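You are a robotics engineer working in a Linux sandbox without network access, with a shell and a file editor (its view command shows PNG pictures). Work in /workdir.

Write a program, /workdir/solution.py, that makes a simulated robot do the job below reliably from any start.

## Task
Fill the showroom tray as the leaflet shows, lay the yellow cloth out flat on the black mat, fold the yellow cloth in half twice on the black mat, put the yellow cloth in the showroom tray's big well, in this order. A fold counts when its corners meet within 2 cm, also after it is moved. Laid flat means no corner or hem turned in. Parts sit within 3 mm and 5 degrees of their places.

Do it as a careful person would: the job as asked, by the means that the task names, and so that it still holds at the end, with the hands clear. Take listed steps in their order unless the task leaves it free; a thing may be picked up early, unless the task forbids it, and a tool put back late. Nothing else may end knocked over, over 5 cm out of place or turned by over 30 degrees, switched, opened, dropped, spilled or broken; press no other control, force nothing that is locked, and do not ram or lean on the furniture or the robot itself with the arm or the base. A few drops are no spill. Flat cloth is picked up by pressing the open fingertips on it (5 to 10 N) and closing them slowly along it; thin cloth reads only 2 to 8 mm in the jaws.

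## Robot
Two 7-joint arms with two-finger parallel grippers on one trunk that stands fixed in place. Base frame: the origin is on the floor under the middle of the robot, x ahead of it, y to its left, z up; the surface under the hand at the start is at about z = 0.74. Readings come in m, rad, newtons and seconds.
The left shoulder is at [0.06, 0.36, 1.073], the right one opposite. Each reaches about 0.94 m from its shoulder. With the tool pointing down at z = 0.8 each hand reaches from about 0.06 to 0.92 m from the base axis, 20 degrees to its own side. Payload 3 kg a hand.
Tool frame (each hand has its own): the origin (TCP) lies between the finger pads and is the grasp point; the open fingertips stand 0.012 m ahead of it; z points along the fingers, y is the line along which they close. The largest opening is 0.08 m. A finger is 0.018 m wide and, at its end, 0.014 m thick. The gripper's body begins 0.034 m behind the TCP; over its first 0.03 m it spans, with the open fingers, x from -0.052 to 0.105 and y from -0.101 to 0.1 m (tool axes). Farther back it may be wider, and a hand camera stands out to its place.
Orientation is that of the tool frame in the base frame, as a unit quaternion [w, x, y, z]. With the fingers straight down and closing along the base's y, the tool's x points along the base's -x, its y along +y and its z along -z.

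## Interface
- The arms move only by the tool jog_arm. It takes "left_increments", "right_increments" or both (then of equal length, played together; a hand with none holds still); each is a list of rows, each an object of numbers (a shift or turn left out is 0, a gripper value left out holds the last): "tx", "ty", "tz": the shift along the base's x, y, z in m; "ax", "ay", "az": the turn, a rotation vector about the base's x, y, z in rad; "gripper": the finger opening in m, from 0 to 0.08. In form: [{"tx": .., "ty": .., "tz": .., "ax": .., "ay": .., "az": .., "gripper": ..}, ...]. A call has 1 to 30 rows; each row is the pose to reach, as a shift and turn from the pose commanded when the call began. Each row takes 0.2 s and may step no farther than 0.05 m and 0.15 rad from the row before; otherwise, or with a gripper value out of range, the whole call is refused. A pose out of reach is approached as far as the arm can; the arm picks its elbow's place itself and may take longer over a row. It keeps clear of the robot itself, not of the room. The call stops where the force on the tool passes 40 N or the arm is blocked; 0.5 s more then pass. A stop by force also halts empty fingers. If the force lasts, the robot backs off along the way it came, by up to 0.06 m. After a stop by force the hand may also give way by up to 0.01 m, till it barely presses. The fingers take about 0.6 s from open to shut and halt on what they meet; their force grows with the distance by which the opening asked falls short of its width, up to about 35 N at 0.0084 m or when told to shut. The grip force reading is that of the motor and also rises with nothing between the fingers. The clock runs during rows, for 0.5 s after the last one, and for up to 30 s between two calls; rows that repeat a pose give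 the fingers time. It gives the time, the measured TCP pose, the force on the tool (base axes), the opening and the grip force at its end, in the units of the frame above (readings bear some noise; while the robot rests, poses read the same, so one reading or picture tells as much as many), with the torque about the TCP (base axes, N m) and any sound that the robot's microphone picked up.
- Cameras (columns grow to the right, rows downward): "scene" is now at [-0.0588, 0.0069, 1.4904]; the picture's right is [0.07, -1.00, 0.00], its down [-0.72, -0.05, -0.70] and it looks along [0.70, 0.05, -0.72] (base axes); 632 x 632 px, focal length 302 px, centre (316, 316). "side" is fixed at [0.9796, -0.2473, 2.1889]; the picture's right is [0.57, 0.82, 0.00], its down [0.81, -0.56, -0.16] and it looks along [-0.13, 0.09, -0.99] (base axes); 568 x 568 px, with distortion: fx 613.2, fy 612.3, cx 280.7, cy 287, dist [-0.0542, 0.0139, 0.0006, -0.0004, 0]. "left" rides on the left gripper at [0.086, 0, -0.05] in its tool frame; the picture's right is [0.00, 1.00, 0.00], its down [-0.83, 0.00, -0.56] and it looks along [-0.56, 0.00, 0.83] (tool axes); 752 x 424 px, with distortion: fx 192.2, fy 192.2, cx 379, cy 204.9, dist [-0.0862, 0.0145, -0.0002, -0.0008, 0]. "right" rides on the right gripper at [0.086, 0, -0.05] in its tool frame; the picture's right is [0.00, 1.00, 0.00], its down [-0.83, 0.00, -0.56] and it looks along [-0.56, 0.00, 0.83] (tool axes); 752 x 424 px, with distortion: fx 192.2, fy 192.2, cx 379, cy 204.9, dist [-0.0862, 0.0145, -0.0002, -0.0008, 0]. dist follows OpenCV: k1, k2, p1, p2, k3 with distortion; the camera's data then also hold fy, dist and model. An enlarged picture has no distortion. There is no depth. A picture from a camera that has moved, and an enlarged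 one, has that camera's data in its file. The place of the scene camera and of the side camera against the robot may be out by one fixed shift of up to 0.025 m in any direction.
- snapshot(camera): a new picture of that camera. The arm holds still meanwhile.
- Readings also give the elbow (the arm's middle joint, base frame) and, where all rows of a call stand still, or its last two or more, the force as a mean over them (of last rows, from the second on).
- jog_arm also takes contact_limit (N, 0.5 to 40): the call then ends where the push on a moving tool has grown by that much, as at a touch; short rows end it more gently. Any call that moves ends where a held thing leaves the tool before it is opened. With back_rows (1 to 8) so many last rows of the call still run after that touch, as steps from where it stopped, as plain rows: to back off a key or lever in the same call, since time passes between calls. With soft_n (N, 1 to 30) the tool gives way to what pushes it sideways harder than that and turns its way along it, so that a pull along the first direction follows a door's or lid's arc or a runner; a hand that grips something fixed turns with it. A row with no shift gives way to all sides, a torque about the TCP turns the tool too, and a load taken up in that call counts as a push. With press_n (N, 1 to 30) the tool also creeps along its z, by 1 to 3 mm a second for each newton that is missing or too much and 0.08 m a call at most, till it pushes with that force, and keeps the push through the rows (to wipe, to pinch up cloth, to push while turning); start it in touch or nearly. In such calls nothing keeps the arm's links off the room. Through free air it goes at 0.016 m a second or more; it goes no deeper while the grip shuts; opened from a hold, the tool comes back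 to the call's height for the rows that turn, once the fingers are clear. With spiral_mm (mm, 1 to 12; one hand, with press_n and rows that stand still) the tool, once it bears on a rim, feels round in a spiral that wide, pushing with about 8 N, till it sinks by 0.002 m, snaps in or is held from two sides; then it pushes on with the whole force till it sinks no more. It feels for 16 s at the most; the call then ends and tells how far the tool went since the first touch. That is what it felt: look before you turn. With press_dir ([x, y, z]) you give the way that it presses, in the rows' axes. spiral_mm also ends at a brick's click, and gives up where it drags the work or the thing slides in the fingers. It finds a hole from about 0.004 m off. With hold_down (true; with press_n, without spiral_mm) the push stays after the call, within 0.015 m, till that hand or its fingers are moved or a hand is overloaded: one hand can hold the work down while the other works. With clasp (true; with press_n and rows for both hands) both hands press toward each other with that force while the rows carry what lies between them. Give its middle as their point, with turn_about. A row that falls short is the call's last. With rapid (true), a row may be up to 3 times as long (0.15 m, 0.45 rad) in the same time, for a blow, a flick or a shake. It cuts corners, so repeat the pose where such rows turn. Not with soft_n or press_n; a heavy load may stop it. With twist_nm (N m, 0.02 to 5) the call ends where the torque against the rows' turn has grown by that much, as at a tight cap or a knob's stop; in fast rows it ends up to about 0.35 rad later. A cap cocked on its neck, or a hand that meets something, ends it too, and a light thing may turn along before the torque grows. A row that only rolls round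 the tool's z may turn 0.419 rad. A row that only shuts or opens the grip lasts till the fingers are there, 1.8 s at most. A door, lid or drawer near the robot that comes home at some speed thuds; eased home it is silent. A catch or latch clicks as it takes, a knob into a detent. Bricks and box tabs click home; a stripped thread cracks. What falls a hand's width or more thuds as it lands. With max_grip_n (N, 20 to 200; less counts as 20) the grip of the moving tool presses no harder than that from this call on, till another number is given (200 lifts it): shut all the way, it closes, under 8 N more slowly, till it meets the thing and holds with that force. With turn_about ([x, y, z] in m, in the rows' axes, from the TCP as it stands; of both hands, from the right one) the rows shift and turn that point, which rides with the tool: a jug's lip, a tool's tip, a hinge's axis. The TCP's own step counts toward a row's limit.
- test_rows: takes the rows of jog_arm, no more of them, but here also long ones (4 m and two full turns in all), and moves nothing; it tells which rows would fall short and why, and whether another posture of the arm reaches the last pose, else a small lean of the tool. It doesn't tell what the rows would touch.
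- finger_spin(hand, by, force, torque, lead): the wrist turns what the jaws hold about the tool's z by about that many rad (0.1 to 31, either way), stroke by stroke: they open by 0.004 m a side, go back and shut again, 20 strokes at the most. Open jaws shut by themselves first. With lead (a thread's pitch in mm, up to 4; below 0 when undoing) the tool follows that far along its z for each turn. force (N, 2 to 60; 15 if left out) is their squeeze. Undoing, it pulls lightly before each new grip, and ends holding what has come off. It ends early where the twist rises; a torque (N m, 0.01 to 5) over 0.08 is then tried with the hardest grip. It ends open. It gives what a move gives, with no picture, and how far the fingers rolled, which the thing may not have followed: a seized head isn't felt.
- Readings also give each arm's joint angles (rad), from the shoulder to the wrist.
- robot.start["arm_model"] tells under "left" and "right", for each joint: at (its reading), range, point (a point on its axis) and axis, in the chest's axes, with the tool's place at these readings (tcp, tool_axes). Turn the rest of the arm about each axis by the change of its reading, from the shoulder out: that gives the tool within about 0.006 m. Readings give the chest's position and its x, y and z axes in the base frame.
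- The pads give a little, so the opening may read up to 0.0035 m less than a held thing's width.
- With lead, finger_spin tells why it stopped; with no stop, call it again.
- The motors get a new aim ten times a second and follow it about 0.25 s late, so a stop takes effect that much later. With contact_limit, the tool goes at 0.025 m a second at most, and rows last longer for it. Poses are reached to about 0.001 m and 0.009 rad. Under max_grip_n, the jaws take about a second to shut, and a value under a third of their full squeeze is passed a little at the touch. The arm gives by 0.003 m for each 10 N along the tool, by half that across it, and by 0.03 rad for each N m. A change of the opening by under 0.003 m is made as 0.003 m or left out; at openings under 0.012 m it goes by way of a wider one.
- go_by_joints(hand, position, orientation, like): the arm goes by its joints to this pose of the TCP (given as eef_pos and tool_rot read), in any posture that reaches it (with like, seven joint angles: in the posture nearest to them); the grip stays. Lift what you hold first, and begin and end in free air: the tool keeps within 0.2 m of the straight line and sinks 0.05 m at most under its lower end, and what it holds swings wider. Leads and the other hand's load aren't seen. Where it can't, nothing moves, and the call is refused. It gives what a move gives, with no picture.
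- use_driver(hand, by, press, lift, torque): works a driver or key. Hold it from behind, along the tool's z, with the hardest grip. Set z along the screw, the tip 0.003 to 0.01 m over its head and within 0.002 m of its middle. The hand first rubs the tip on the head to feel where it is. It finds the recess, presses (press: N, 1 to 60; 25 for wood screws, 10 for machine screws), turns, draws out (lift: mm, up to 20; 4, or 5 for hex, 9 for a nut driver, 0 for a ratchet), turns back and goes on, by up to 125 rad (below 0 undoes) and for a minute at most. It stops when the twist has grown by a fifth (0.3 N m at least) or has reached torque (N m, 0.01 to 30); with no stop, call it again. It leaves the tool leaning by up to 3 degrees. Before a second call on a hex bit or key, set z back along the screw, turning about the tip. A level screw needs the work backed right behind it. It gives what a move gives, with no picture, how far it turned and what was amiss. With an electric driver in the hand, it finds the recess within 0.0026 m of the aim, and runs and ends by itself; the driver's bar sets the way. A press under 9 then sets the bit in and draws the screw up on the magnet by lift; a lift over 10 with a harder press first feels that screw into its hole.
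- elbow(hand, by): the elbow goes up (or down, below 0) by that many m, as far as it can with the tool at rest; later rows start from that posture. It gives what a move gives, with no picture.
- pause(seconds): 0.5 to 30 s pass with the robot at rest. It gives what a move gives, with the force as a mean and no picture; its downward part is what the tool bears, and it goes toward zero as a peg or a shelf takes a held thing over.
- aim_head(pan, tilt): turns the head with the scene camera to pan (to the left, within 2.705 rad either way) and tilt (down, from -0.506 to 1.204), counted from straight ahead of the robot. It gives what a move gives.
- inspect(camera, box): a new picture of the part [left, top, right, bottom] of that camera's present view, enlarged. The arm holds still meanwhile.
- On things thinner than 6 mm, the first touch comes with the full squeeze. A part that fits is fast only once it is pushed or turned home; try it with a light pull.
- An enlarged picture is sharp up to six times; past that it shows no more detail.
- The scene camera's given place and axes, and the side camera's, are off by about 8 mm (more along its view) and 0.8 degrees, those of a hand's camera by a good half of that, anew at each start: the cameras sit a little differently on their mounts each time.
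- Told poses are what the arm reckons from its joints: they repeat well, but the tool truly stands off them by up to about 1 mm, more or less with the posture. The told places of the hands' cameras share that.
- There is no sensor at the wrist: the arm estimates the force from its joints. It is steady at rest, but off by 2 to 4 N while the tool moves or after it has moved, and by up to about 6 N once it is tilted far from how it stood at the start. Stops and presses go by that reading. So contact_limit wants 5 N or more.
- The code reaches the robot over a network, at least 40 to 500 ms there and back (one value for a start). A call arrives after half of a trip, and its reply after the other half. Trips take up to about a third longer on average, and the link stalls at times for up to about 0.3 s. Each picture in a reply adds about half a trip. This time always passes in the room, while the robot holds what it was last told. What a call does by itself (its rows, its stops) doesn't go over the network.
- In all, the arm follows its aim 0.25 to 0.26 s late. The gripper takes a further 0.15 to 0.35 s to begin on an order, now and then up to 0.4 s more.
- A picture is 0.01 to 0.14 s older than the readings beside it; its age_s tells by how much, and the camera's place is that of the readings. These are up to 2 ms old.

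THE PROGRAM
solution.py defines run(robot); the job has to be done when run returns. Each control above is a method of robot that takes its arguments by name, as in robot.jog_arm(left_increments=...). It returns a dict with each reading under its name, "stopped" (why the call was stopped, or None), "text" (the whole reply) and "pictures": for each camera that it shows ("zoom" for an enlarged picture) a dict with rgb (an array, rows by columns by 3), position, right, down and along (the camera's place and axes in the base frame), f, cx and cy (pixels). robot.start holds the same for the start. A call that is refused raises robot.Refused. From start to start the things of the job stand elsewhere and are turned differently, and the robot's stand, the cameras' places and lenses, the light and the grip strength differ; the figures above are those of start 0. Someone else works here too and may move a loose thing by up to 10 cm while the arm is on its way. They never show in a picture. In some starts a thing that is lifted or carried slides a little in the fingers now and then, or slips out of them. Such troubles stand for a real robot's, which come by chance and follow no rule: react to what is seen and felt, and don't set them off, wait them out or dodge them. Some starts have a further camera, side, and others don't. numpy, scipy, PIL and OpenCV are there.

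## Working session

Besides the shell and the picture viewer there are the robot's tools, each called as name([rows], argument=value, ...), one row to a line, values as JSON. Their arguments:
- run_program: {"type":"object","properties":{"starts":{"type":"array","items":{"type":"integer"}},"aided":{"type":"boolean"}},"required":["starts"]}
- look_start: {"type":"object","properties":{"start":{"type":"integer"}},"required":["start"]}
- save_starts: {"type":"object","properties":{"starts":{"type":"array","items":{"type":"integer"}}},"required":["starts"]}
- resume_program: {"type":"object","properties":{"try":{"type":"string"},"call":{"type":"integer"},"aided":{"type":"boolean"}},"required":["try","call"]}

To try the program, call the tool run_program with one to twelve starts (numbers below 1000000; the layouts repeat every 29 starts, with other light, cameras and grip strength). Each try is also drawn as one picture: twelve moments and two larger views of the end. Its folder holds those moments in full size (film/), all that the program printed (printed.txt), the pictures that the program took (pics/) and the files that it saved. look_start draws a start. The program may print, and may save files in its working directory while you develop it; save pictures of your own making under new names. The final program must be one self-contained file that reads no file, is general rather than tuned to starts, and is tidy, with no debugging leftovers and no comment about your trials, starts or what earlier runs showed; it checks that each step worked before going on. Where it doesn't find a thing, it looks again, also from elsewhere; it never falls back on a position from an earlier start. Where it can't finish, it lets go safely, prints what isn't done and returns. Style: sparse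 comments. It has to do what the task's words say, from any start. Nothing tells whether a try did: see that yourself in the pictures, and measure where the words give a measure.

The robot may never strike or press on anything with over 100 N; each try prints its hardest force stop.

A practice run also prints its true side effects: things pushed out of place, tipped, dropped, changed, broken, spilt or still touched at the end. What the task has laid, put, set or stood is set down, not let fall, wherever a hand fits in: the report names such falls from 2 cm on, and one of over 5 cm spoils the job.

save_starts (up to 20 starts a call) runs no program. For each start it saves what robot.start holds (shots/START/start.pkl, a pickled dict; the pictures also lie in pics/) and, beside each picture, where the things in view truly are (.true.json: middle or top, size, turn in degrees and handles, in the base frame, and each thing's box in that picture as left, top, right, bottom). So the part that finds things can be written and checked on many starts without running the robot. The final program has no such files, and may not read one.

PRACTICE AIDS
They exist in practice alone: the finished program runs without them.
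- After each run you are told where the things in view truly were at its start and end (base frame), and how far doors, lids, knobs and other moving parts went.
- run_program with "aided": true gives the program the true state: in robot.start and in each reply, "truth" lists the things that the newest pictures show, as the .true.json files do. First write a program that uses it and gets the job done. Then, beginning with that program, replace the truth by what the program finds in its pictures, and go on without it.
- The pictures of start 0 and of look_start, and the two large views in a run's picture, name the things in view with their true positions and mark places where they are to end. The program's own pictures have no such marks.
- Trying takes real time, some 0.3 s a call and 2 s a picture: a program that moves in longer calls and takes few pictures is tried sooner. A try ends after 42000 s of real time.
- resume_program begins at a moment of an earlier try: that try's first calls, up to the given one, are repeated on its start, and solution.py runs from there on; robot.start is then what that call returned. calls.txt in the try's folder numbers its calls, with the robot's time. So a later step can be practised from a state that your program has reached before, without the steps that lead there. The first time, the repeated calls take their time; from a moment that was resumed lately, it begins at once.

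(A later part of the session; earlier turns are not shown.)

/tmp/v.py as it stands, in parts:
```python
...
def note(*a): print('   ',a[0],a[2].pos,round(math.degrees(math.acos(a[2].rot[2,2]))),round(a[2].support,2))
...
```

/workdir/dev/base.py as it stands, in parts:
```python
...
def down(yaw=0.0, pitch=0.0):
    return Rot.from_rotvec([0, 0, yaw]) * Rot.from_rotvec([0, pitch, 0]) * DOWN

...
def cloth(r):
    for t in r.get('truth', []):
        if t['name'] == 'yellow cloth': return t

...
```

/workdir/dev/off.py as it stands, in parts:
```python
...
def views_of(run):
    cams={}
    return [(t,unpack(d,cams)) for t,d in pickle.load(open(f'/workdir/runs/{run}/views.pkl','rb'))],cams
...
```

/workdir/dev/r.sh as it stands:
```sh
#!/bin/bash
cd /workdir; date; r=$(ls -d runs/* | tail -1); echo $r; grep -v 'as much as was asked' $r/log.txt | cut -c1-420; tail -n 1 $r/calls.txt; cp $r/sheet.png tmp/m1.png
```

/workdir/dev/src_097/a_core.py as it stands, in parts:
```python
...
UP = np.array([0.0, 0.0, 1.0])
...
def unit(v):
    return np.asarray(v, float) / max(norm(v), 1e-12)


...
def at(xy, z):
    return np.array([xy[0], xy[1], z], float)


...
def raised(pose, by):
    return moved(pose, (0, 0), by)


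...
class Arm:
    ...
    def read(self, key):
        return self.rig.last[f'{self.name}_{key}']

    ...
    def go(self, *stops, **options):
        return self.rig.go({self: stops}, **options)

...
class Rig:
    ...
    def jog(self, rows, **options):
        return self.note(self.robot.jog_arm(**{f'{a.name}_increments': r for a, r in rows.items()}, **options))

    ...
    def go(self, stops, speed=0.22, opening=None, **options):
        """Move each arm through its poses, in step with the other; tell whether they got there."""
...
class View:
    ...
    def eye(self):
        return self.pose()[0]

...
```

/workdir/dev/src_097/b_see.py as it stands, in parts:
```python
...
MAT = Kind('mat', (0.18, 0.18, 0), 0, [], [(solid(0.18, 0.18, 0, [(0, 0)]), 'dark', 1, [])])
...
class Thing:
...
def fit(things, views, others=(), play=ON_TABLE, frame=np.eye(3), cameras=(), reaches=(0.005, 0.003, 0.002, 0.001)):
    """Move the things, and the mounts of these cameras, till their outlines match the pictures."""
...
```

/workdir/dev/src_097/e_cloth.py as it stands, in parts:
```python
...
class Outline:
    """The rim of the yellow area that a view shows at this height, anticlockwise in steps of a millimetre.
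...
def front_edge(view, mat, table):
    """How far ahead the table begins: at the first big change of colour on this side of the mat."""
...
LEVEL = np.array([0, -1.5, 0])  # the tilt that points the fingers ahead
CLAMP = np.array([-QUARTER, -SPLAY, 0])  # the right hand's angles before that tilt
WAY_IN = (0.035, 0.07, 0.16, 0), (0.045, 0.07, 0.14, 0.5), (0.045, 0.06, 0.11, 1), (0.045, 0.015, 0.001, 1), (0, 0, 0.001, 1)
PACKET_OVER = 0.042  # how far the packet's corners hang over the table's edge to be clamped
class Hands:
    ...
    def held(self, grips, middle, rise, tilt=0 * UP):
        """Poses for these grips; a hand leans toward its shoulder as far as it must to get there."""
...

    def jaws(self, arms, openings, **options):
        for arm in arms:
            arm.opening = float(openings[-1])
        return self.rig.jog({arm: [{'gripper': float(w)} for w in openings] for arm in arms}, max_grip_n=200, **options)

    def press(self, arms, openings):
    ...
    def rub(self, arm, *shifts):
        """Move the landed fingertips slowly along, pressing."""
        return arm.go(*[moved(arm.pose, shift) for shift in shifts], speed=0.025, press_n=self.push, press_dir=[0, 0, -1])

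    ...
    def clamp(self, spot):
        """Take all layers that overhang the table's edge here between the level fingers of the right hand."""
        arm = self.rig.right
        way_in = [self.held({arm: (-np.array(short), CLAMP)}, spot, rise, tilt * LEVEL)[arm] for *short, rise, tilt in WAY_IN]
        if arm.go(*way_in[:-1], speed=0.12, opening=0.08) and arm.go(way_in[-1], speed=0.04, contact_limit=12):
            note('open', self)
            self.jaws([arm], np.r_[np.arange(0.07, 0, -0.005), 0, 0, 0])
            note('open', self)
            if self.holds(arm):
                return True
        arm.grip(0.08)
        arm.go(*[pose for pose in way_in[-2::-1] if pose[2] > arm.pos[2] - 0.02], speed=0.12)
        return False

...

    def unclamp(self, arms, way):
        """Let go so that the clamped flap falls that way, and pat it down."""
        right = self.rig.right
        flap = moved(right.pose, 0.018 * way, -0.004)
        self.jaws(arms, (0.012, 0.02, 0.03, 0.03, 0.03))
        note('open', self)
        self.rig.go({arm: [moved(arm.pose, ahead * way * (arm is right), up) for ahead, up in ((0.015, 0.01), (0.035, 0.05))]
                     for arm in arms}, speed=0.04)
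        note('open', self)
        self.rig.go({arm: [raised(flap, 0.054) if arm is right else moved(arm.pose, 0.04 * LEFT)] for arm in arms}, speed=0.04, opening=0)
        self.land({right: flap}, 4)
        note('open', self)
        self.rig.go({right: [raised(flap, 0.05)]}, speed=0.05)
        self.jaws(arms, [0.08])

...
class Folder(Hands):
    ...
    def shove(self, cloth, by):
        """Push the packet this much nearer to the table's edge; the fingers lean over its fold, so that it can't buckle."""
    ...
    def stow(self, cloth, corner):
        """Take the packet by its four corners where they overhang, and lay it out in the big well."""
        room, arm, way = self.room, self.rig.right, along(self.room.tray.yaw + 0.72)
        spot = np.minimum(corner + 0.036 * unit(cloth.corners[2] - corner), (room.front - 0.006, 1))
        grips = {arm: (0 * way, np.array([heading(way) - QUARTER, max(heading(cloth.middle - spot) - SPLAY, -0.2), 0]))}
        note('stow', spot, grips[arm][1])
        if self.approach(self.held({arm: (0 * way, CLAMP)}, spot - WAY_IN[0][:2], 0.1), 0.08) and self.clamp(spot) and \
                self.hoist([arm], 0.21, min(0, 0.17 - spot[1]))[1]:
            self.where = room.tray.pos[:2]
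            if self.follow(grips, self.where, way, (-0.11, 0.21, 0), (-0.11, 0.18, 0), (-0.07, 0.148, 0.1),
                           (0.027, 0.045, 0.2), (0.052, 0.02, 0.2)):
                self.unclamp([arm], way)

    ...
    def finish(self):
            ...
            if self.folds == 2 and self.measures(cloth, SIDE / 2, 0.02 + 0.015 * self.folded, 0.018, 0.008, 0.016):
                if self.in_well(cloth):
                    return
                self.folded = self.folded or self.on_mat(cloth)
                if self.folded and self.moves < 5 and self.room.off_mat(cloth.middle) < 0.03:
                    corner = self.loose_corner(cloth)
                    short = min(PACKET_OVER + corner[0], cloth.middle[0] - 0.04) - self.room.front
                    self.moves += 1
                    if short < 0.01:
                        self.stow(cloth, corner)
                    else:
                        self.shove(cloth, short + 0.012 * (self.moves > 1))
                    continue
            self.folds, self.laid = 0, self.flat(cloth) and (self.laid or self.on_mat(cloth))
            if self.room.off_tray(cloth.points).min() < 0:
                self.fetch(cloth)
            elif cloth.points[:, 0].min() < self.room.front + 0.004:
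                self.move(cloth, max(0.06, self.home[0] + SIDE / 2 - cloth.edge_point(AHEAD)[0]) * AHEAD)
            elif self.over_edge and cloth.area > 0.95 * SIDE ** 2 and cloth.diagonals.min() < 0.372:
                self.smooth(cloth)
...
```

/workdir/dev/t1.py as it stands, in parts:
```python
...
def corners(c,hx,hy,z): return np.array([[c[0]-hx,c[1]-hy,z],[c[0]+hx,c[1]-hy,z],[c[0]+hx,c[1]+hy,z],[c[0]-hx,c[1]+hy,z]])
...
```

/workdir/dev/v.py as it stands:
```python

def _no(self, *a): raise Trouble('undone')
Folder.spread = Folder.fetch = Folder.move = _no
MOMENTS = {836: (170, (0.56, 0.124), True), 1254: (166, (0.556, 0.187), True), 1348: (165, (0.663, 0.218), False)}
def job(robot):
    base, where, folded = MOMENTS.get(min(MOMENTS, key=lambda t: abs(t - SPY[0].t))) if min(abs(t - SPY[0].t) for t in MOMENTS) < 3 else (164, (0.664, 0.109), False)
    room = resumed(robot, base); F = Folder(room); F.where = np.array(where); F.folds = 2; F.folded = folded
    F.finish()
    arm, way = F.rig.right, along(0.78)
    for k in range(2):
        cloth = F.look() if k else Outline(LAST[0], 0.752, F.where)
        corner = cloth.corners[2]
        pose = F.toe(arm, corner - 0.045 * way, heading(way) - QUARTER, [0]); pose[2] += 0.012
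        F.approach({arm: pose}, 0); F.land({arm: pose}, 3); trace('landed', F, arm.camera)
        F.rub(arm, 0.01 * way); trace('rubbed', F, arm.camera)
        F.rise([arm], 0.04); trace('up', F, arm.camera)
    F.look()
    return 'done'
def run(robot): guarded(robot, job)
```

```bash
cd /workdir && dev/r.sh
```

```text
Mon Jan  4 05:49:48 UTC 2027
runs/098_start170
837 LOOK f2 27% at [560 124] sides [125 141 127 135] diag [180 193] dent 0 bulge 12 | open 0.25 gaps [ 2 15  2 15 14 17] top 0.764 [[479, 96, 719], [478, 94, 718], [485, 105, 710], [487, 106, 711]]
837  > stow [0.469 0.092]
837   stow [0.5026 0.1036] [-0.8508  0.0596  0.    ]
852    open [[479, 96, 719], [478, 94, 718], [485, 105, 710], [487, 106, 711]] max 17 [0.08, 0.08]
857    open [[469, 96, 750], [468, 94, 750], [470, 104, 745], [490, 110, 743]] max 28 [0.08, 0.0032]
880    open [[692, -384, 789], [693, -384, 790], [682, -380, 787], [674, -388, 774]] max 25 [0.08, 0.0302]
882    open [[711, -367, 749], [710, -367, 750], [698, -366, 758], [685, -380, 760]] max 31 [0.08, 0.0302]
887    open [[711, -367, 748], [711, -367, 749], [699, -366, 749], [684, -381, 752]] max 31 [0.08, 0.0]
895 LOOK f2 27% at [ 642 -435] sides [135 134 149 118] diag [185 194] dent 0 bulge 11 | open 0.26 gaps [ 1 14 19 31 15 30] top 0.766 [[711, -367, 749], [710, -367, 750], [698, -366, 757], [685, -380, 760]]
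902    landed [[711, -367, 749], [711, -367, 750], [699, -366, 754], [686, -380, 758]] max 30 [0.08, 0.0]
904    rubbed [[711, -367, 748], [714, -363, 749], [704, -362, 755], [691, -376, 758]] max 28 [0.08, 0.0]
906    up [[711, -367, 749], [713, -364, 749], [704, -362, 755], [693, -375, 760]] max 25 [0.08, 0.0]
910 LOOK f2 27% at [ 646 -433] sides [136 135 145 122] diag [184 196] dent 0 bulge 7 | open 0.27 gaps [ 4 11 18 23 10 25] top 0.765 [[711, -367, 749], [713, -364, 749], [704, -362, 755], [693, -375, 760]]
919    landed [[711, -367, 749], [713, -364, 749], [704, -362, 755], [692, -376, 759]] max 26 [0.08, 0.0]
920    rubbed [[711, -367, 748], [714, -363, 749], [711, -356, 754], [700, -368, 759]] max 18 [0.08, 0.0]
922    up [[711, -367, 749], [714, -364, 749], [711, -357, 754], [699, -369, 759]] max 19 [0.08, 0.0]
926 LOOK f2 28% at [ 647 -430] sides [139 142 136 140] diag [194 199] dent 1 bulge 5 | open 0.26 gaps [ 4  9 18 16 11 19] top 0.761 [[711, -367, 749], [714, -364, 749], [711, -357, 754], [699, -369, 759]]
503 926.1 s inspect
```

View /workdir/tmp/m1.png

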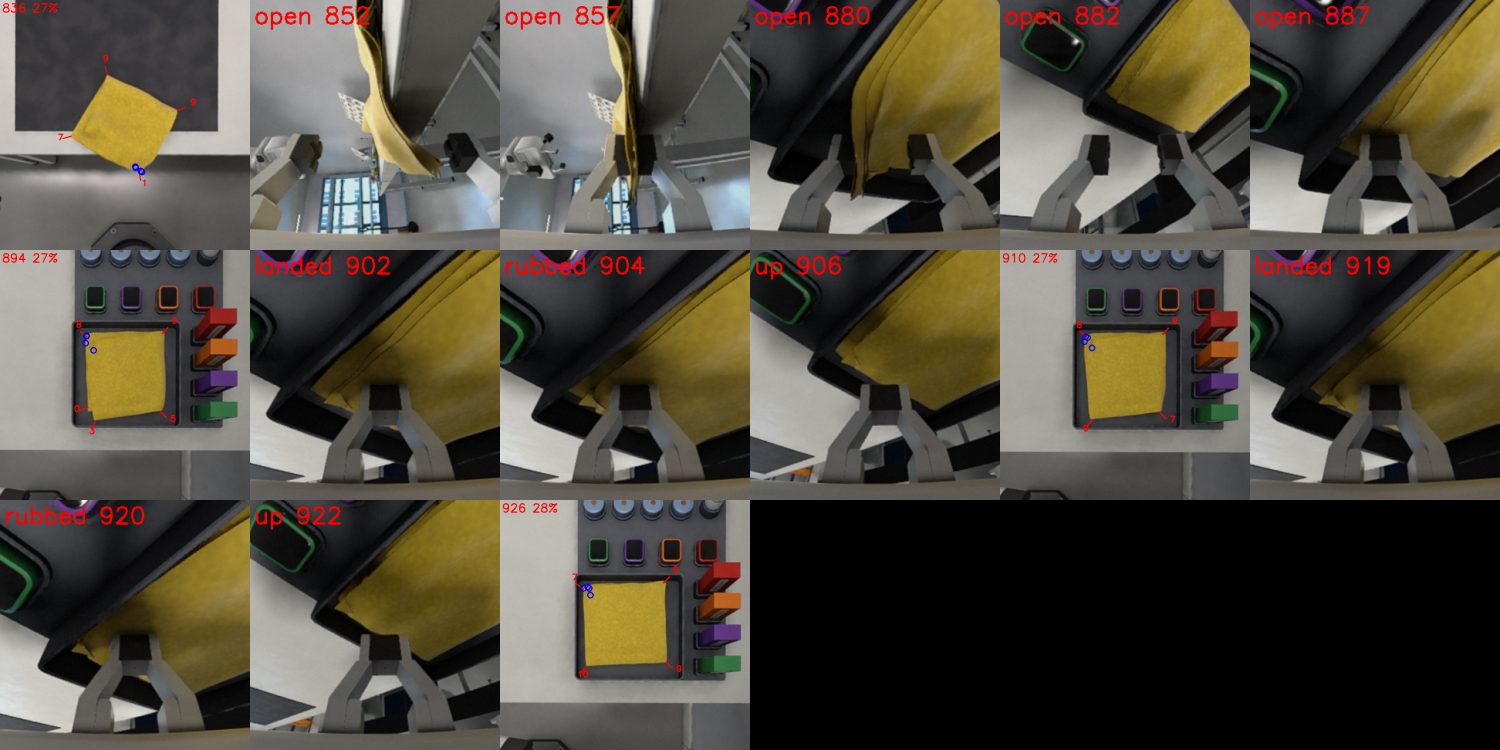

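```bash
cd /workdir && sed -n 95,330p src/a_core.py
```

```text
        model = rig.robot.start['arm_model'][name]
        points = np.array(model['point'])
        self.shoulder = points[0] + rig.robot.start['chest position']
        self.stretch = norm(points[3] - points[0]) + norm(points[4] - points[3])
        tool_z = np.array(model['tool_axes'])[:, 2]
        hand = np.array(model['tcp']) - points[5]
        self.hand_length = abs(float(hand @ tool_z))
        self.hand_offset = math.sqrt(hand @ hand - self.hand_length ** 2)
        self.angles = np.array([self.side * math.pi, 0, 0])
        self.opening = 0.08

    def read(self, key):
        return self.rig.last[f'{self.name}_{key}']

    @property
    def pos(self):
        return np.array(self.read('eef_pos'))

    @property
    def rot(self):
        w, x, y, z = self.read('tool_rot')
        return Rotation.from_quat([x, y, z, w]).as_matrix()

    @property
    def width(self):
        return self.read('grip_width')

    @property
    def pose(self):
        return np.r_[self.pos, self.angles]

    @property
    def lost(self):
        """Whether the last move ended because the held thing left this hand."""
        reason = self.rig.last['stopped'] or ''
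        return 'left the tool' in reason and f'{self.name} hand' in reason

    def azimuth(self, p):
        out = np.asarray(p)[..., :2] - self.shoulder[:2]
        return np.arctan2(out[..., 1], out[..., 0])

    def wrist(self, poses):
        axis = tool_rot(poses[..., 3:])[..., 2]
        back = poses[..., :3] - self.hand_length * axis
        out = back - self.shoulder
        out = out - (out * axis).sum(-1, keepdims=True) * axis
        return back - self.hand_offset * out / np.linalg.norm(out, axis=-1, keepdims=True)

    def slack(self, poses):
        """Reach to spare at these poses (position and angles), in m; below 0 also past the wrist's range."""
        poses = np.asarray(poses, float)
        turn = self.side * (poses[..., 3] - self.azimuth(poses))
        spare = self.stretch - np.linalg.norm(self.wrist(poses) - self.shoulder, axis=-1)
        return np.where((turn < -0.35) | (turn > 5.0), -1.0, spare)

    def unwrap(self, poses):
        """The same poses, their yaws turned into the wrist's range."""
        poses = np.array(poses, float)
        azimuth = self.azimuth(poses)
        poses[..., 3] = azimuth + self.side * ((self.side * (poses[..., 3] - azimuth) + 0.8) % (2 * math.pi) - 0.8)
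        return poses

    def settle(self, pose):
        """Go to a pose in free air by the joints, into the plain elbow-up posture."""
        p, angles, azimuth = pose[:3], pose[3:], self.azimuth(pose)
        x, y, z, w = Rotation.from_matrix(tool_rot(angles)).as_quat()
        like = [-self.side * azimuth, 0.6, 0, 1.6, 0, 1.0, self.side * (angles[0] - azimuth) - math.pi]
        reply = self.rig.robot.go_by_joints(hand=self.name, position=[float(v) for v in p],
                                            orientation=[w, x, y, z], like=[float(v) for v in like])
        self.angles = np.array(angles, float)
        self.rig.note(reply)

    def go(self, *stops, **options):
        return self.rig.go({self: stops}, **options)

    def grip(self, opening, rows=3, **options):
        self.opening = opening
        return self.rig.jog({self: [{'gripper': opening}] * rows}, **options)


class Rig:
    def __init__(self, robot):
        self.robot = robot
        self.last = robot.start
        self.left, self.right = Arm(self, 'left'), Arm(self, 'right')
        self.arms = (self.left, self.right)
        self.note(robot.start)
        self.head = Camera(self, 'scene')
        for arm in self.arms:
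            arm.camera = Camera(self, arm.name, arm)

    def note(self, reply):
        self.last = reply
        for arm in self.arms:
            arm.angles = tool_angles(arm.rot, arm.angles[0])
        return reply

    def other(self, arm):
        return self.left if arm is self.right else self.right

    def jog(self, rows, **options):
        return self.note(self.robot.jog_arm(**{f'{a.name}_increments': r for a, r in rows.items()}, **options))

    def pause(self, seconds):
        self.note(self.robot.pause(seconds=seconds))

    def go(self, stops, speed=0.22, opening=None, **options):
        """Move each arm through its poses, in step with the other; tell whether they got there."""
        for arm in stops:
            if arm.read('elbow')[2] < arm.shoulder[2] - 0.1:
                self.note(self.robot.elbow(hand=arm.name, by=0.25))
        path = {arm: [arm.pose] for arm in stops}
        for ends in zip(*stops.values()):
            count = max(row_count(end - path[arm][-1], speed) for arm, end in zip(stops, ends))
            for arm, end in zip(stops, ends):
                path[arm] += list(np.linspace(path[arm][-1], end, count + 1)[1:])
        total = len(next(iter(path.values()))) - 1
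        done = 0
        while done < total:
            count = min(30, total - done)
            while any(abs(path[a][done + k][3] - path[a][done][3]) > 2.6 for a in path for k in range(count + 1)):
                count -= 1
            rows = {arm: self.rows(arm, path[arm][done:done + count + 1], opening) for arm in path}
            reply = self.jog(rows, **options)
            if reply['stopped'] or 'out of reach' in reply['text']:
                return False
            done += count
        return True

    @staticmethod
    def rows(arm, poses, opening):
        p0, r0 = arm.pos, arm.rot
        shift_lag = poses[0][:3] - p0
        turn_lag = Rotation.from_matrix(tool_rot(poses[0][3:]) @ r0.T).as_rotvec()
        if opening is not None:
            arm.opening = opening
        rows = []
        for k, pose in enumerate(poses[1:], 1):
            caught = min(1.0, k * 0.004 / max(norm(shift_lag), 1e-9), k * 0.01 / max(norm(turn_lag), 1e-9))
            shift = pose[:3] - p0 - (1 - caught) * shift_lag
            turn = Rotation.from_matrix(tool_rot(pose[3:]) @ r0.T @ rot_vec((caught - 1) * turn_lag)).as_rotvec()
            row = dict(zip(('tx', 'ty', 'tz', 'ax', 'ay', 'az'), map(float, np.r_[shift, turn])))
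            if opening is not None:
                row['gripper'] = float(opening)
            rows.append(row)
        return rows


# ---------------------------------------------------------------- cameras

class View:
    """One picture; its camera's told place is corrected by that camera's mount error."""

    def __init__(self, data, camera):
        self.rgb, self.camera = data['rgb'], camera
        self.told_pos = np.array(data['position'], float)
        u, _, vt = np.linalg.svd(np.array([data['right'], data['down'], data['along']], float).T)
        self.told_rot = u @ vt
        self.focal = np.array([data['f'], data.get('fy', data['f'])])
        self.centre = np.array([data['cx'], data['cy']]) - 0.5
        self.dist = np.array(data['dist'], float) if 'dist' in data else None
        self.size = np.array(self.rgb.shape[1::-1])
        self.hands = {arm.name: (arm.pos, arm.rot, arm.width) for arm in camera.rig.arms}
        self.tints = {}

    def pose(self):
        mount = self.camera.mount
        return self.told_pos + self.told_rot @ mount[:3], self.told_rot @ rot_vec(mount[3:])

    @property
    def eye(self):
        return self.pose()[0]

    def project(self, points):
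        pos, rot = self.pose()
        q = (np.asarray(points, float) - pos) @ rot
        xy = q[..., :2] / np.maximum(q[..., 2:], 1e-3)
        if self.dist is not None:
            k1, k2, p1, p2, k3 = self.dist
            x, y = xy[..., 0], xy[..., 1]
            r2 = x * x + y * y
            k = 1 + r2 * (k1 + r2 * (k2 + r2 * k3))
            xy = np.stack([x * k + 2 * p1 * x * y + p2 * (r2 + 2 * x * x),
                           y * k + p1 * (r2 + 2 * y * y) + 2 * p2 * x * y], -1)
        return xy * self.focal + self.centre

    def rays(self, pixels):
        pixels = np.asarray(pixels, float)
        xy = ((pixels - self.centre) / self.focal).reshape(-1, 1, 2)
        if self.dist is not None:
            xy = cv2.undistortPointsIter(xy, np.eye(3), self.dist, None, None,
                                         (cv2.TERM_CRITERIA_COUNT, 30, 0))
        return (np.c_[xy.reshape(-1, 2), np.ones(len(xy))] @ self.pose()[1].T).reshape(*pixels.shape[:-1], 3)

    def on_plane(self, pixels, z):
        pos, rays = self.eye, self.rays(pixels)
        return pos + rays * (z - pos[2]) / rays[..., 2:]

    def sees(self, pixels, margin=0):
        return np.all((pixels >= margin) & (pixels <= self.size - 1 - margin), -1)


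class Camera:
    def __init__(self, rig, name, arm=None):
        self.rig, self.name, self.arm = rig, name, arm
        self.mount = np.zeros(6)
        self.gain = np.ones(3)
        pictures = rig.robot.start['pictures']
        self.whole = View(pictures[name], self) if name in pictures else None

    def snap(self):
        self.whole = View(self.rig.robot.snapshot(camera=self.name)['pictures'][self.name], self)
        return self.whole

    def expected(self):
        """The last whole view, moved to where the camera is now."""
        view = copy.copy(self.whole or self.snap())
        if self.arm:
            pos, rot, _ = view.hands[self.name]
            turn = self.arm.rot @ rot.T
            view.told_pos, view.told_rot = self.arm.pos + turn @ (view.told_pos - pos), turn @ view.told_rot
        return view

    def zoom(self, points):
        """An enlarged picture that holds these points."""
        view = self.expected()
        pixels = np.clip(view.project(np.reshape(points, (-1, 3))), 0, view.size)
        half = np.maximum(np.ptp(pixels, axis=0) / 2, view.size / 14)
        middle = np.clip((pixels.max(0) + pixels.min(0)) / 2, view.size / 14, view.size * 13 / 14)
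        box = np.r_[np.maximum(middle - half, 0), np.minimum(middle + half, view.size)]
        reply = self.rig.robot.inspect(camera=self.name, box=[int(v) for v in box])
        return View(reply['pictures']['zoom'], self)


def cube(centre, half):
    return np.asarray(centre) + np.array(list(itertools.product((-1, 1), repeat=3))) * half
```

```bash
cd /workdir && cat > dev/fr.py <<'EOF'
exec(open('/workdir/dev/off.py').read())
import re
for run in sys.argv[1:]:
    V, cams = views_of(run); out = []
    for tag, v in V:
        if tag.startswith('view_of'):
            m = [x for x in v.things if 'mat' in x['name']]
            if m: mat = Thing(MAT, None, m[0]['top'])
            out.append(''.join('%.0f' % (1000 * x) for x in front_edge(v, mat, 0.74)) + v.camera.name[0] + '%.0f' % (100 * v.eye[0]))
    print(run, *out)
EOF
python3 dev/fr.py $(cd runs; ls -d 097* 088*)
```

```text
088_start157 506l63 508l65 506l61 506l61 504l49 506l63 506l55 502l46 502l45 r54 504l56 506l56 506l59 504l55 506l61 504l55 506l61 504l49 506l63 506l55 502l46 r54 504l55 506l61 506l61 506l61 504l49 508l64 506l60 506l61 504l49 506l64 506l61 504l49
088_start158 508l63 508l63 508l61 508l49 506l63 508l61 508l49 508l63 508l60 508l56 508l46 508l45 508l68 508l61 508l56 508l61 508l61 508l61 508l61 506l61 508l49 508l65 508l61 508l61 508l49 508l64 508l61 508l56 508l46 r54 506l55 508l61
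088_start159 500l63 500l61 500l61 498l50 500l64 500l61 500l56 498l46 514r54
088_start160 512l63 512l61 512l61 512l61 512l61 512l61 512l49 512l63 514l58 512l55 512l46 512l46 512l46 512l46 512l46 512l55 512l61 512l49 512l63 512l58 512l55 512l46 512r54
088_start161 510l63 510l61 510l50 510l64 512l56 512l47 510r54
088_start162
088_start163 504l63 504l66 506l63 506l61 508l56 506l61 506l64 510l49 504l63 506l59 508l59 510l49 506l63 508l56 512l46 512l46 512l45 512l45 510r54
088_start164 514l63 512l61 512l61 512l55 512l50 512l64 512l61 512l49 512l63 512l56 512l46 512l46 512l45 512l45 510r54
097_start165 512l63 512l59 512l61 512l61 510l55 512l61 512l61 510l55 512l61 508l49 512l63 510l60 510l61 508l49 512l63 512l55 508l46 508l45 504r54
097_start166 504l63 504l61 506l49 504l63 506l55 508l46 504l67 504l61 504l61 504l61 506l49 504l63 506l55 508l46 508l45 r54
097_start167 506l63 504l60 506l60 504l59 504l49 506l63 504l58 504l49 506l63 504l56 502l46 502l45 506r54
097_start168 510l63 510l62 508l61 508l61 508l49 510l63 508l58 510l55 508l48 508l46 510r54
097_start169 508l63 510l61 512l50 508l63 510l61 512l50 508l63 510l56 512l46 512r54
097_start170 508l63 508l58 508l61 508l62 508l50 508l64 508l61 508l56 508l46 504r54
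097_start171 512l63 514l61 l49 512l64 514l61 512l49 512l63 512l60 512l56 510l46 508r54
097_start172 502l63 502l61 504l49 502l64 504l56 504l46 502l68 504l55 502l61 504l49 502l64 502l61 504l56 504l46 504l45 504l46 r54 504l55 504l49 502l65 502l61 504l49 502l63 504l56 504l46 r54
```

```bash
cd /workdir && cat > dev/fr.py <<'EOF'
exec(open('/workdir/dev/off.py').read())
for run in sys.argv[1:]:
    V, cams = views_of(run); out = []; fr = []; me = []
    for tag, v in V:
        if tag.startswith('view_of') and v.camera.name == 'left':
            m = [x for x in v.things if 'mat' in x['name']]; c = [x for x in v.things if 'cloth' in x['name']]
            if m: mat = Thing(MAT, None, m[0]['top'])
            fr += front_edge(v, mat, 0.74)
            if c and c[0]['lies_open'] > 0.97:
                own = np.array(c[0]['own_corners']); o = Outline(v, 0.744, own.mean(0)[:2])
                if o.diagonals.min() > 0.372 and own[:, 2].min() > 0.739:
                    out.append(o.corners.mean(0) - own.mean(0)[:2])
                    seen = Thing(MAT, None, mat.pos); fit([seen], [v], reaches=(0.015, 0.01, 0.006, 0.004, 0.003)); me.append(np.r_[(seen.pos - mat.pos)[:2], seen.support / 100])
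    if out: print(run, 'front %.0f' % (1000 * np.median(fr)), 'cloth err', np.round(np.mean(out, 0) * 1000, 1), 'mat err', np.round(np.mean(me, 0) * 1000, 1), 'mount', np.round(cams['left'].mount * 1000, 1), np.round(cams['right'].mount * 1000, 1))
EOF
python3 dev/fr.py $(cd runs; ls -d 097* 088*)
```

```text
088_start158 front 508 cloth err [-1.7  1.3] mat err [-2.7 -1.4  5.6] mount [0. 0. 0. 0. 0. 0.] [0. 0. 0. 0. 0. 0.]
088_start159 front 500 cloth err [-11.9   2. ] mat err [-9.4 -1.5  3.2] mount [0. 0. 0. 0. 0. 0.] [0. 0. 0. 0. 0. 0.]
088_start160 front 512 cloth err [4.8 3.6] mat err [4.9 3.9 7.9] mount [0. 0. 0. 0. 0. 0.] [0. 0. 0. 0. 0. 0.]
088_start164 front 512 cloth err [ 4.3 -5.5] mat err [ 3.1 -5.8  9.6] mount [0. 0. 0. 0. 0. 0.] [0. 0. 0. 0. 0. 0.]
097_start167 front 504 cloth err [-7.  -3.1] mat err [-3.2  0.4  4.7] mount [0. 0. 0. 0. 0. 0.] [0. 0. 0. 0. 0. 0.]
097_start169 front 510 cloth err [2.1 2.9] mat err [3.3 3.7 2. ] mount [0. 0. 0. 0. 0. 0.] [0. 0. 0. 0. 0. 0.]
097_start170 front 508 cloth err [-2.1 -1.5] mat err [-3.7 -0.9  1.4] mount [0. 0. 0. 0. 0. 0.] [0. 0. 0. 0. 0. 0.]
097_start171 front 512 cloth err [0.5 5.1] mat err [0.9 2.7 1.8] mount [0. 0. 0. 0. 0. 0.] [0. 0. 0. 0. 0. 0.]
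097_start172 front 504 cloth err [-4.7 -1.7] mat err [-4.7 -0.9  8.8] mount [0. 0. 0. 0. 0. 0.] [0. 0. 0. 0. 0. 0.]
```

```bash
cd /workdir && cat dev/off.py | head -32; sed -n 1,94p src/a_core.py | grep -n "def \|^[A-Z]" 
```

```text
import json,glob,sys,pickle,os,time
sys.path.insert(0,'/workdir')
for _f in sorted(glob.glob('/workdir/src/*.py')): exec(compile(open(_f).read(),_f,'exec'))
from dev.mont import mont
from dev.truth import things as true_things
np.set_printoptions(precision=4,suppress=True,linewidth=170)
class FakeCam:
    def __init__(s,name): s.name=name; s.mount=np.zeros(6); s.gain=np.ones(3); s.arm=None if name=='scene' else name
def unpack(d,cams):
    v=View.__new__(View); vars(v).update({k:x for k,x in d.items() if k not in('png','name','mount','gain')})
    v.rgb=cv2.imdecode(d['png'],1); v.tints={}
    v.camera=cams.setdefault(d['name'],FakeCam(d['name'])); v.saved=(d['mount'],d['gain']); return v
def views_of(run):
    cams={}
    return [(t,unpack(d,cams)) for t,d in pickle.load(open(f'/workdir/runs/{run}/views.pkl','rb'))],cams
def draw(v,things,crop=None):
    im=v.rgb[...,::-1].copy(); S=16
    for t in things:
        for pts in [e[0] for e in t.kind.edges]+t.kind.bodies[1:]:
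            h=cv2.convexHull((v.project(t.world(pts))*S).astype(np.int32)); cv2.polylines(im,[h],True,(0,255,255),1,cv2.LINE_AA,4)
    c=cv2.findContours(hand_mask(v),0,1)[0]; cv2.drawContours(im,c,-1,(255,0,255),1)
    return im
KINDS={'pack':PACK,'head':WATCH,'charger':CHARGER,'bottle':BOTTLE}
def truth_parts(ts):
    out=[]
    for t in ts:
        k=KINDS.get(t['name'].split()[-1])
        if k:
            p=np.array(t['centre']); 
            if t.get('tilt',0)==0 and abs(p[2]-0.74-k.half[2])<0.0011: p[2]=0.74+k.half[2]
            out.append(Thing(k,{CHARGER:'blue',BOTTLE:'sky'}.get(k,t['name'].split()[0]),p,math.radians(t['yaw'])))
    return out
12:UP = np.array([0.0, 0.0, 1.0])
13:TIP = 0.012
20:def norm(v):
24:def unit(v):
28:def wrap(a, period=2 * math.pi):
32:def heading(v):
36:def along(a):
40:def perp(v):
44:def at(xy, z):
48:def lattice(*axes):
52:def rot_z(a):
57:def rot_vec(v):
61:def tool_rot(angles):
67:def row_count(change, speed):
71:def moved(pose, shift, up=0.0):
75:def raised(pose, by):
79:def level(pose, z):
83:def tool_angles(rot, near_yaw):
92:    def __init__(self, rig, name):
```

```bash
cd /workdir && python3 - <<'EOF'
from dev.ed import sub
sub('dev/off.py', ("v.saved=(d['mount'],d['gain']); return v", "v.saved=(d['mount'],d['gain']); v.camera.mount,v.camera.gain=d['mount'].copy(),d['gain'].copy(); return v"))
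EOF
python3 dev/fr.py $(cd runs; ls -d 097* 088*) | cut -c1-90
```

```text
088_start158 front 508 cloth err [-0.3  0.5] mat err [ 0.2 -0.6  8.8] mount [  4.9   0.6  
088_start159 front 508 cloth err [-0.9  1.3] mat err [-0.1  1.2  8.8] mount [-1.  -6.6 -5.
088_start160 front 508 cloth err [0.8 0.5] mat err [0.4 0.1 7.9] mount [1.8 4.3 1.  1.1 2.
088_start164 front 510 cloth err [ 1.5 -2.1] mat err [-0.1 -1.7  9.6] mount [-1.2  3.2 -0.
097_start165 front 510 cloth err [ 1.3 -1.9] mat err [ 2.  -1.9  9.7] mount [ -1.6   1.  -
097_start167 front 508 cloth err [-1.   0.3] mat err [-0.9  0.7  9.7] mount [-2.6 -2.6 -5.
097_start169 front 508 cloth err [-1.9  0.3] mat err [-0.9 -0.4  9.1] mount [ 2.7 -0.1  6.
097_start170 front 508 cloth err [ 0. -2.] mat err [-1.  -1.1  9.7] mount [ 0.9  1.9 -2.2 
097_start171 front 510 cloth err [ 0.5 -0.2] mat err [ 1.  -0.2  8.9] mount [ 2.8 -0.1 -4.
097_start172 front 508 cloth err [-0.8 -1.9] mat err [-1.3 -1.7  8.9] mount [ 0.1 -4.3  1.
```

```bash
cd /workdir && python3 - <<'EOF'
from dev.ed import sub
sub('src/e_cloth.py',
("""WAY_IN = (0.035, 0.07, 0.16, 0), (0.045, 0.07, 0.14, 0.5), (0.045, 0.06, 0.11, 1), (0.045, 0.015, 0.001, 1), (0, 0, 0.001, 1)""",
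 """WAY_IN = (0.035, 0.07, 0.16, 0), (0.045, 0.07, 0.14, 0.5), (0.045, 0.06, 0.11, 1), (0.045, 0.015, -0.007, 1), (-0.002, 0, -0.007, 1)"""),
("""    def jaws(self, arms, openings, **options):
        for arm in arms:
            arm.opening = float(openings[-1])
        return self.rig.jog({arm: [{'gripper': float(w)} for w in openings] for arm in arms}, max_grip_n=200, **options)
""", """    def jaws(self, arms, openings, shift=0 * UP, **options):
        rows = [dict(zip(('gripper', 'tx', 'ty', 'tz'), map(float, (opening, *(shift * k / len(openings))))))
                for k, opening in enumerate(openings, 1)]
        for arm in arms:
            arm.opening = float(openings[-1])
        return self.rig.jog(dict.fromkeys(arms, rows), max_grip_n=200, **options)
"""),
("""            self.jaws([arm], np.r_[np.arange(0.07, 0, -0.005), 0, 0, 0])
            note('open', self)
""", """            # The lower finger draws back as it rises, so that it lifts the drooping corners without turning them under.
            self.jaws([arm], np.linspace(0.075, 0.025, 11), np.array([-0.014, 0, 0.009]))
            note('open', self)
            self.jaws([arm], [0.02, 0.015] + [0.012] * 3, np.array([0.012, 0, -0.001]))
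            self.jaws([arm], [0.008, 0.004, 0, 0, 0])
            note('open', self)
"""),
("""    def unclamp(self, arms, way):
        \"\"\"Let go so that the clamped flap falls that way, and pat it down.\"\"\"""", """    def unclamp(self, arms, way, stroke=0.0):
        \"\"\"Let go so that the clamped flap falls that way, pat it down, and stroke its upper layers out this far.\"\"\""""),
("""        note('open', self)
        self.rig.go({right: [raised(flap, 0.05)]}, speed=0.05)
""", """        note('open', self)
        if stroke:
            self.rub(right, stroke * way)
        right.go(raised(right.pose, 0.05), speed=0.05)
"""),
("self.unclamp([arm], way)", "self.unclamp([arm], way, 0.01)"),
("""                    if short < 0.01:""", """                    if short < 0.015:"""),
("self.shove(cloth, short + 0.012 * (self.moves > 1))", "self.shove(cloth, short + 0.01 * (self.moves > 2))"),
)
s = open('dev/v.py').read(); a = s.index("    arm, way = F.rig.right"); b = s.index("    return 'done'")
open('dev/v.py', 'w').write(s[:a] + s[b:])
EOF
dev/mk.sh m_cloth tr v
```

```text
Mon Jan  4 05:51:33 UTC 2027
```

resume_program(try="097_start170", call=445, aided=true)

```text
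start 170: the program ran to its end; ended at 907 s after 38 calls; force stops 0; side effects: none; picture: runs/099_start170/film.png
truly, at the start (base frame, m): small cleaner bottle middle [0.7, -0.139, 0.78], turned -57.0 degrees; round watch charger middle [0.719, -0.221, 0.746], turned -172.0 degrees; green watch head middle [0.711, -0.277, 0.745], turned -95.0 degrees; green strap pack middle [0.725, -0.078, 0.772], turned 103.0 degrees; round watch charger middle [0.537, -0.004, 0.748], turned 60.0 degrees; purple watch head middle [0.797, -0.142, 0.745], turned 11.0 degrees; purple strap pack middle [0.798, -0.236, 0.772], turned -89.0 degrees; round watch charger middle [0.656, -0.08, 0.746], turned -99.0 degrees; orange watch head middle [0.641, -0.168, 0.745], turned 11.0 degrees; orange strap pack middle [0.593, -0.121, 0.772], turned -97.0 degrees; round watch charger middle [0.864, -0.276, 0.746], turned -86.0 degrees; red watch head middle [0.534, -0.091, 0.745], turned 121.0 degrees; red strap pack middle [0.627, -0.306, 0.772], turned 40.0 degrees; yellow cloth middle [0.773, 0.19, 0.761], its own corners [[0.734, 0.28, 0.743], [0.747, 0.196, 0.743], [0.785, 0.069, 0.743], [0.702, 0.177, 0.755]], 26% lying open; black mat top [0.73, 0.14, 0.742], turned -90.0 degrees; showroom tray's big well top [0.638, -0.435, 0.748], turned -90.0 degrees
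truly, at the end (base frame, m): small cleaner bottle middle [0.847, -0.574, 0.788], turned -57.0 degrees; round watch charger middle [0.848, -0.475, 0.754], turned -37.0 degrees; green watch head middle [0.77, -0.383, 0.753], turned -90.0 degrees; green strap pack middle [0.574, -0.571, 0.78], turned 90.0 degrees; round watch charger middle [0.848, -0.375, 0.754], turned 60.0 degrees; purple watch head middle [0.77, -0.444, 0.753], turned -90.0 degrees; purple strap pack middle [0.618, -0.571, 0.78], turned -90.0 degrees; round watch charger middle [0.848, -0.526, 0.754], turned -144.0 degrees; orange watch head middle [0.77, -0.507, 0.753], turned -90.0 degrees; orange strap pack middle [0.662, -0.571, 0.78], turned -91.0 degrees; round watch charger middle [0.848, -0.426, 0.754], turned -131.0 degrees; red watch head middle [0.77, -0.569, 0.753], turned -89.0 degrees; red strap pack middle [0.706, -0.57, 0.78], turned 90.0 degrees; yellow cloth middle [0.647, -0.436, 0.756], its own corners [[0.707, -0.367, 0.749], [0.705, -0.366, 0.749], [0.7, -0.36, 0.755], [0.694, -0.37, 0.755]], 24% lying open; black mat top [0.73, 0.14, 0.742], turned -90.0 degrees; showroom tray's big well top [0.638, -0.435, 0.748], turned -90.0 degrees
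done
```

```bash
cd /workdir && dev/r.sh
```

```text
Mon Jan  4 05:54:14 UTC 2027
runs/099_start170
837 LOOK f2 27% at [560 124] sides [125 141 126 136] diag [180 194] dent 0 bulge 12 | open 0.25 gaps [ 2 15  2 15 14 17] top 0.764 [[479, 96, 719], [478, 94, 718], [485, 105, 710], [487, 106, 711]]
837  > stow [0.468 0.092]
837   stow [0.5025 0.1041] [-0.8508  0.0518  0.    ]
854    open [[479, 96, 719], [478, 94, 718], [485, 105, 710], [487, 106, 711]] max 17 [0.08, 0.08]
857    open [[470, 96, 738], [468, 94, 737], [470, 104, 734], [475, 106, 734]] max 14 [0.08, 0.025]
866    open [[469, 96, 748], [467, 94, 747], [469, 104, 745], [483, 108, 743]] max 22 [0.08, 0.0034]
890    open [[691, -383, 787], [691, -384, 789], [682, -380, 786], [679, -385, 777]] max 17 [0.08, 0.0298]
892    open [[706, -368, 751], [704, -367, 752], [694, -366, 759], [687, -376, 759]] max 22 [0.08, 0.0298]
898    open [[706, -367, 748], [705, -366, 749], [695, -365, 749], [688, -375, 750]] max 20 [0.08, 0.0]
907 LOOK f2 25% at [ 647 -436] sides [114 139 138 119] diag [173 186] dent 0 bulge 11 | open 0.24 gaps [ 2 10 12 15 12 13] top 0.783 [[707, -367, 749], [705, -366, 749], [700, -360, 755], [694, -370, 755]]
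483 907.3 s inspect
```

View /workdir/tmp/m1.png

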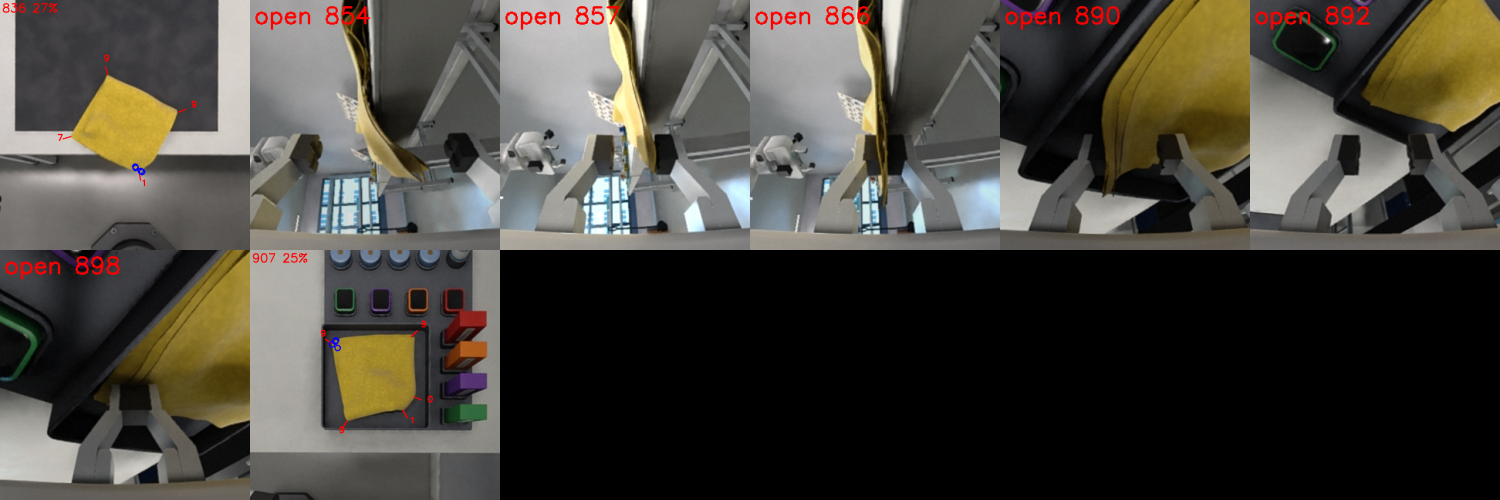

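```bash
cd /workdir && python3 - <<'EOF'
from dev.ed import sub
sub('src/e_cloth.py',
("""(0.045, 0.015, -0.007, 1), (-0.002, 0, -0.007, 1)""", """(0.045, 0.015, -0.007, 1), (0, 0, -0.007, 1)"""),
("""        arm = self.rig.right
        way_in = [self.held({arm: (-np.array(short), CLAMP)}, spot, rise, tilt * LEVEL)[arm] for *short, rise, tilt in WAY_IN]
""", """        arm, brink = self.rig.right, np.array([self.room.front - 0.003, spot[1]])
        way_in = [self.held({arm: (-np.array(short), CLAMP)}, brink, rise, tilt * LEVEL)[arm] for *short, rise, tilt in WAY_IN]
"""),
("""            self.jaws([arm], np.linspace(0.075, 0.025, 11), np.array([-0.014, 0, 0.009]))
            note('open', self)
            self.jaws([arm], [0.02, 0.015] + [0.012] * 3, np.array([0.012, 0, -0.001]))
            self.jaws([arm], [0.008, 0.004, 0, 0, 0])
""", """            self.jaws([arm], np.linspace(0.075, 0.02, 12), at(spot - brink, 0.008))
            self.jaws([arm], (0.015, 0.01, 0.005, 0, 0, 0))
"""),
("corner + 0.036 * unit(cloth.corners[2] - corner)", "corner + 0.031 * unit(cloth.corners[2] - corner)"),
)
EOF
dev/mk.sh m_cloth tr v; python3 dev/callat.py 097_start165:1348
```

```text
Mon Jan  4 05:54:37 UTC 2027
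097_start165
   633 1348.2 s jog_arm
   634 1348.5 s inspect
```

resume_program(try="097_start170", call=445, aided=true)

```text
start 170: the program ran to its end; ended at 904 s after 36 calls; force stops 0; side effects: none; picture: runs/100_start170/film.png
truly, at the start (base frame, m): small cleaner bottle middle [0.7, -0.139, 0.78], turned -57.0 degrees; round watch charger middle [0.719, -0.221, 0.746], turned -172.0 degrees; green watch head middle [0.711, -0.277, 0.745], turned -95.0 degrees; green strap pack middle [0.725, -0.078, 0.772], turned 103.0 degrees; round watch charger middle [0.537, -0.004, 0.748], turned 60.0 degrees; purple watch head middle [0.797, -0.142, 0.745], turned 11.0 degrees; purple strap pack middle [0.798, -0.236, 0.772], turned -89.0 degrees; round watch charger middle [0.656, -0.08, 0.746], turned -99.0 degrees; orange watch head middle [0.641, -0.168, 0.745], turned 11.0 degrees; orange strap pack middle [0.593, -0.121, 0.772], turned -97.0 degrees; round watch charger middle [0.864, -0.276, 0.746], turned -86.0 degrees; red watch head middle [0.534, -0.091, 0.745], turned 121.0 degrees; red strap pack middle [0.627, -0.306, 0.772], turned 40.0 degrees; yellow cloth middle [0.773, 0.19, 0.761], its own corners [[0.734, 0.28, 0.743], [0.747, 0.196, 0.743], [0.785, 0.069, 0.743], [0.702, 0.177, 0.755]], 26% lying open; black mat top [0.73, 0.14, 0.742], turned -90.0 degrees; showroom tray's big well top [0.638, -0.435, 0.748], turned -90.0 degrees
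truly, at the end (base frame, m): small cleaner bottle middle [0.847, -0.574, 0.788], turned -57.0 degrees; round watch charger middle [0.848, -0.475, 0.754], turned -37.0 degrees; green watch head middle [0.77, -0.383, 0.753], turned -90.0 degrees; green strap pack middle [0.574, -0.571, 0.78], turned 90.0 degrees; round watch charger middle [0.848, -0.375, 0.754], turned 60.0 degrees; purple watch head middle [0.77, -0.444, 0.753], turned -90.0 degrees; purple strap pack middle [0.618, -0.571, 0.78], turned -90.0 degrees; round watch charger middle [0.848, -0.526, 0.754], turned -144.0 degrees; orange watch head middle [0.77, -0.507, 0.753], turned -90.0 degrees; orange strap pack middle [0.662, -0.571, 0.78], turned -91.0 degrees; round watch charger middle [0.848, -0.426, 0.754], turned -131.0 degrees; red watch head middle [0.77, -0.569, 0.753], turned -89.0 degrees; red strap pack middle [0.706, -0.57, 0.78], turned 90.0 degrees; yellow cloth middle [0.642, -0.437, 0.751], its own corners [[0.706, -0.373, 0.749], [0.707, -0.374, 0.749], [0.703, -0.368, 0.755], [0.7, -0.373, 0.757]], 27% lying open; black mat top [0.73, 0.14, 0.742], turned -90.0 degrees; showroom tray's big well top [0.638, -0.435, 0.748], turned -90.0 degrees
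done
```

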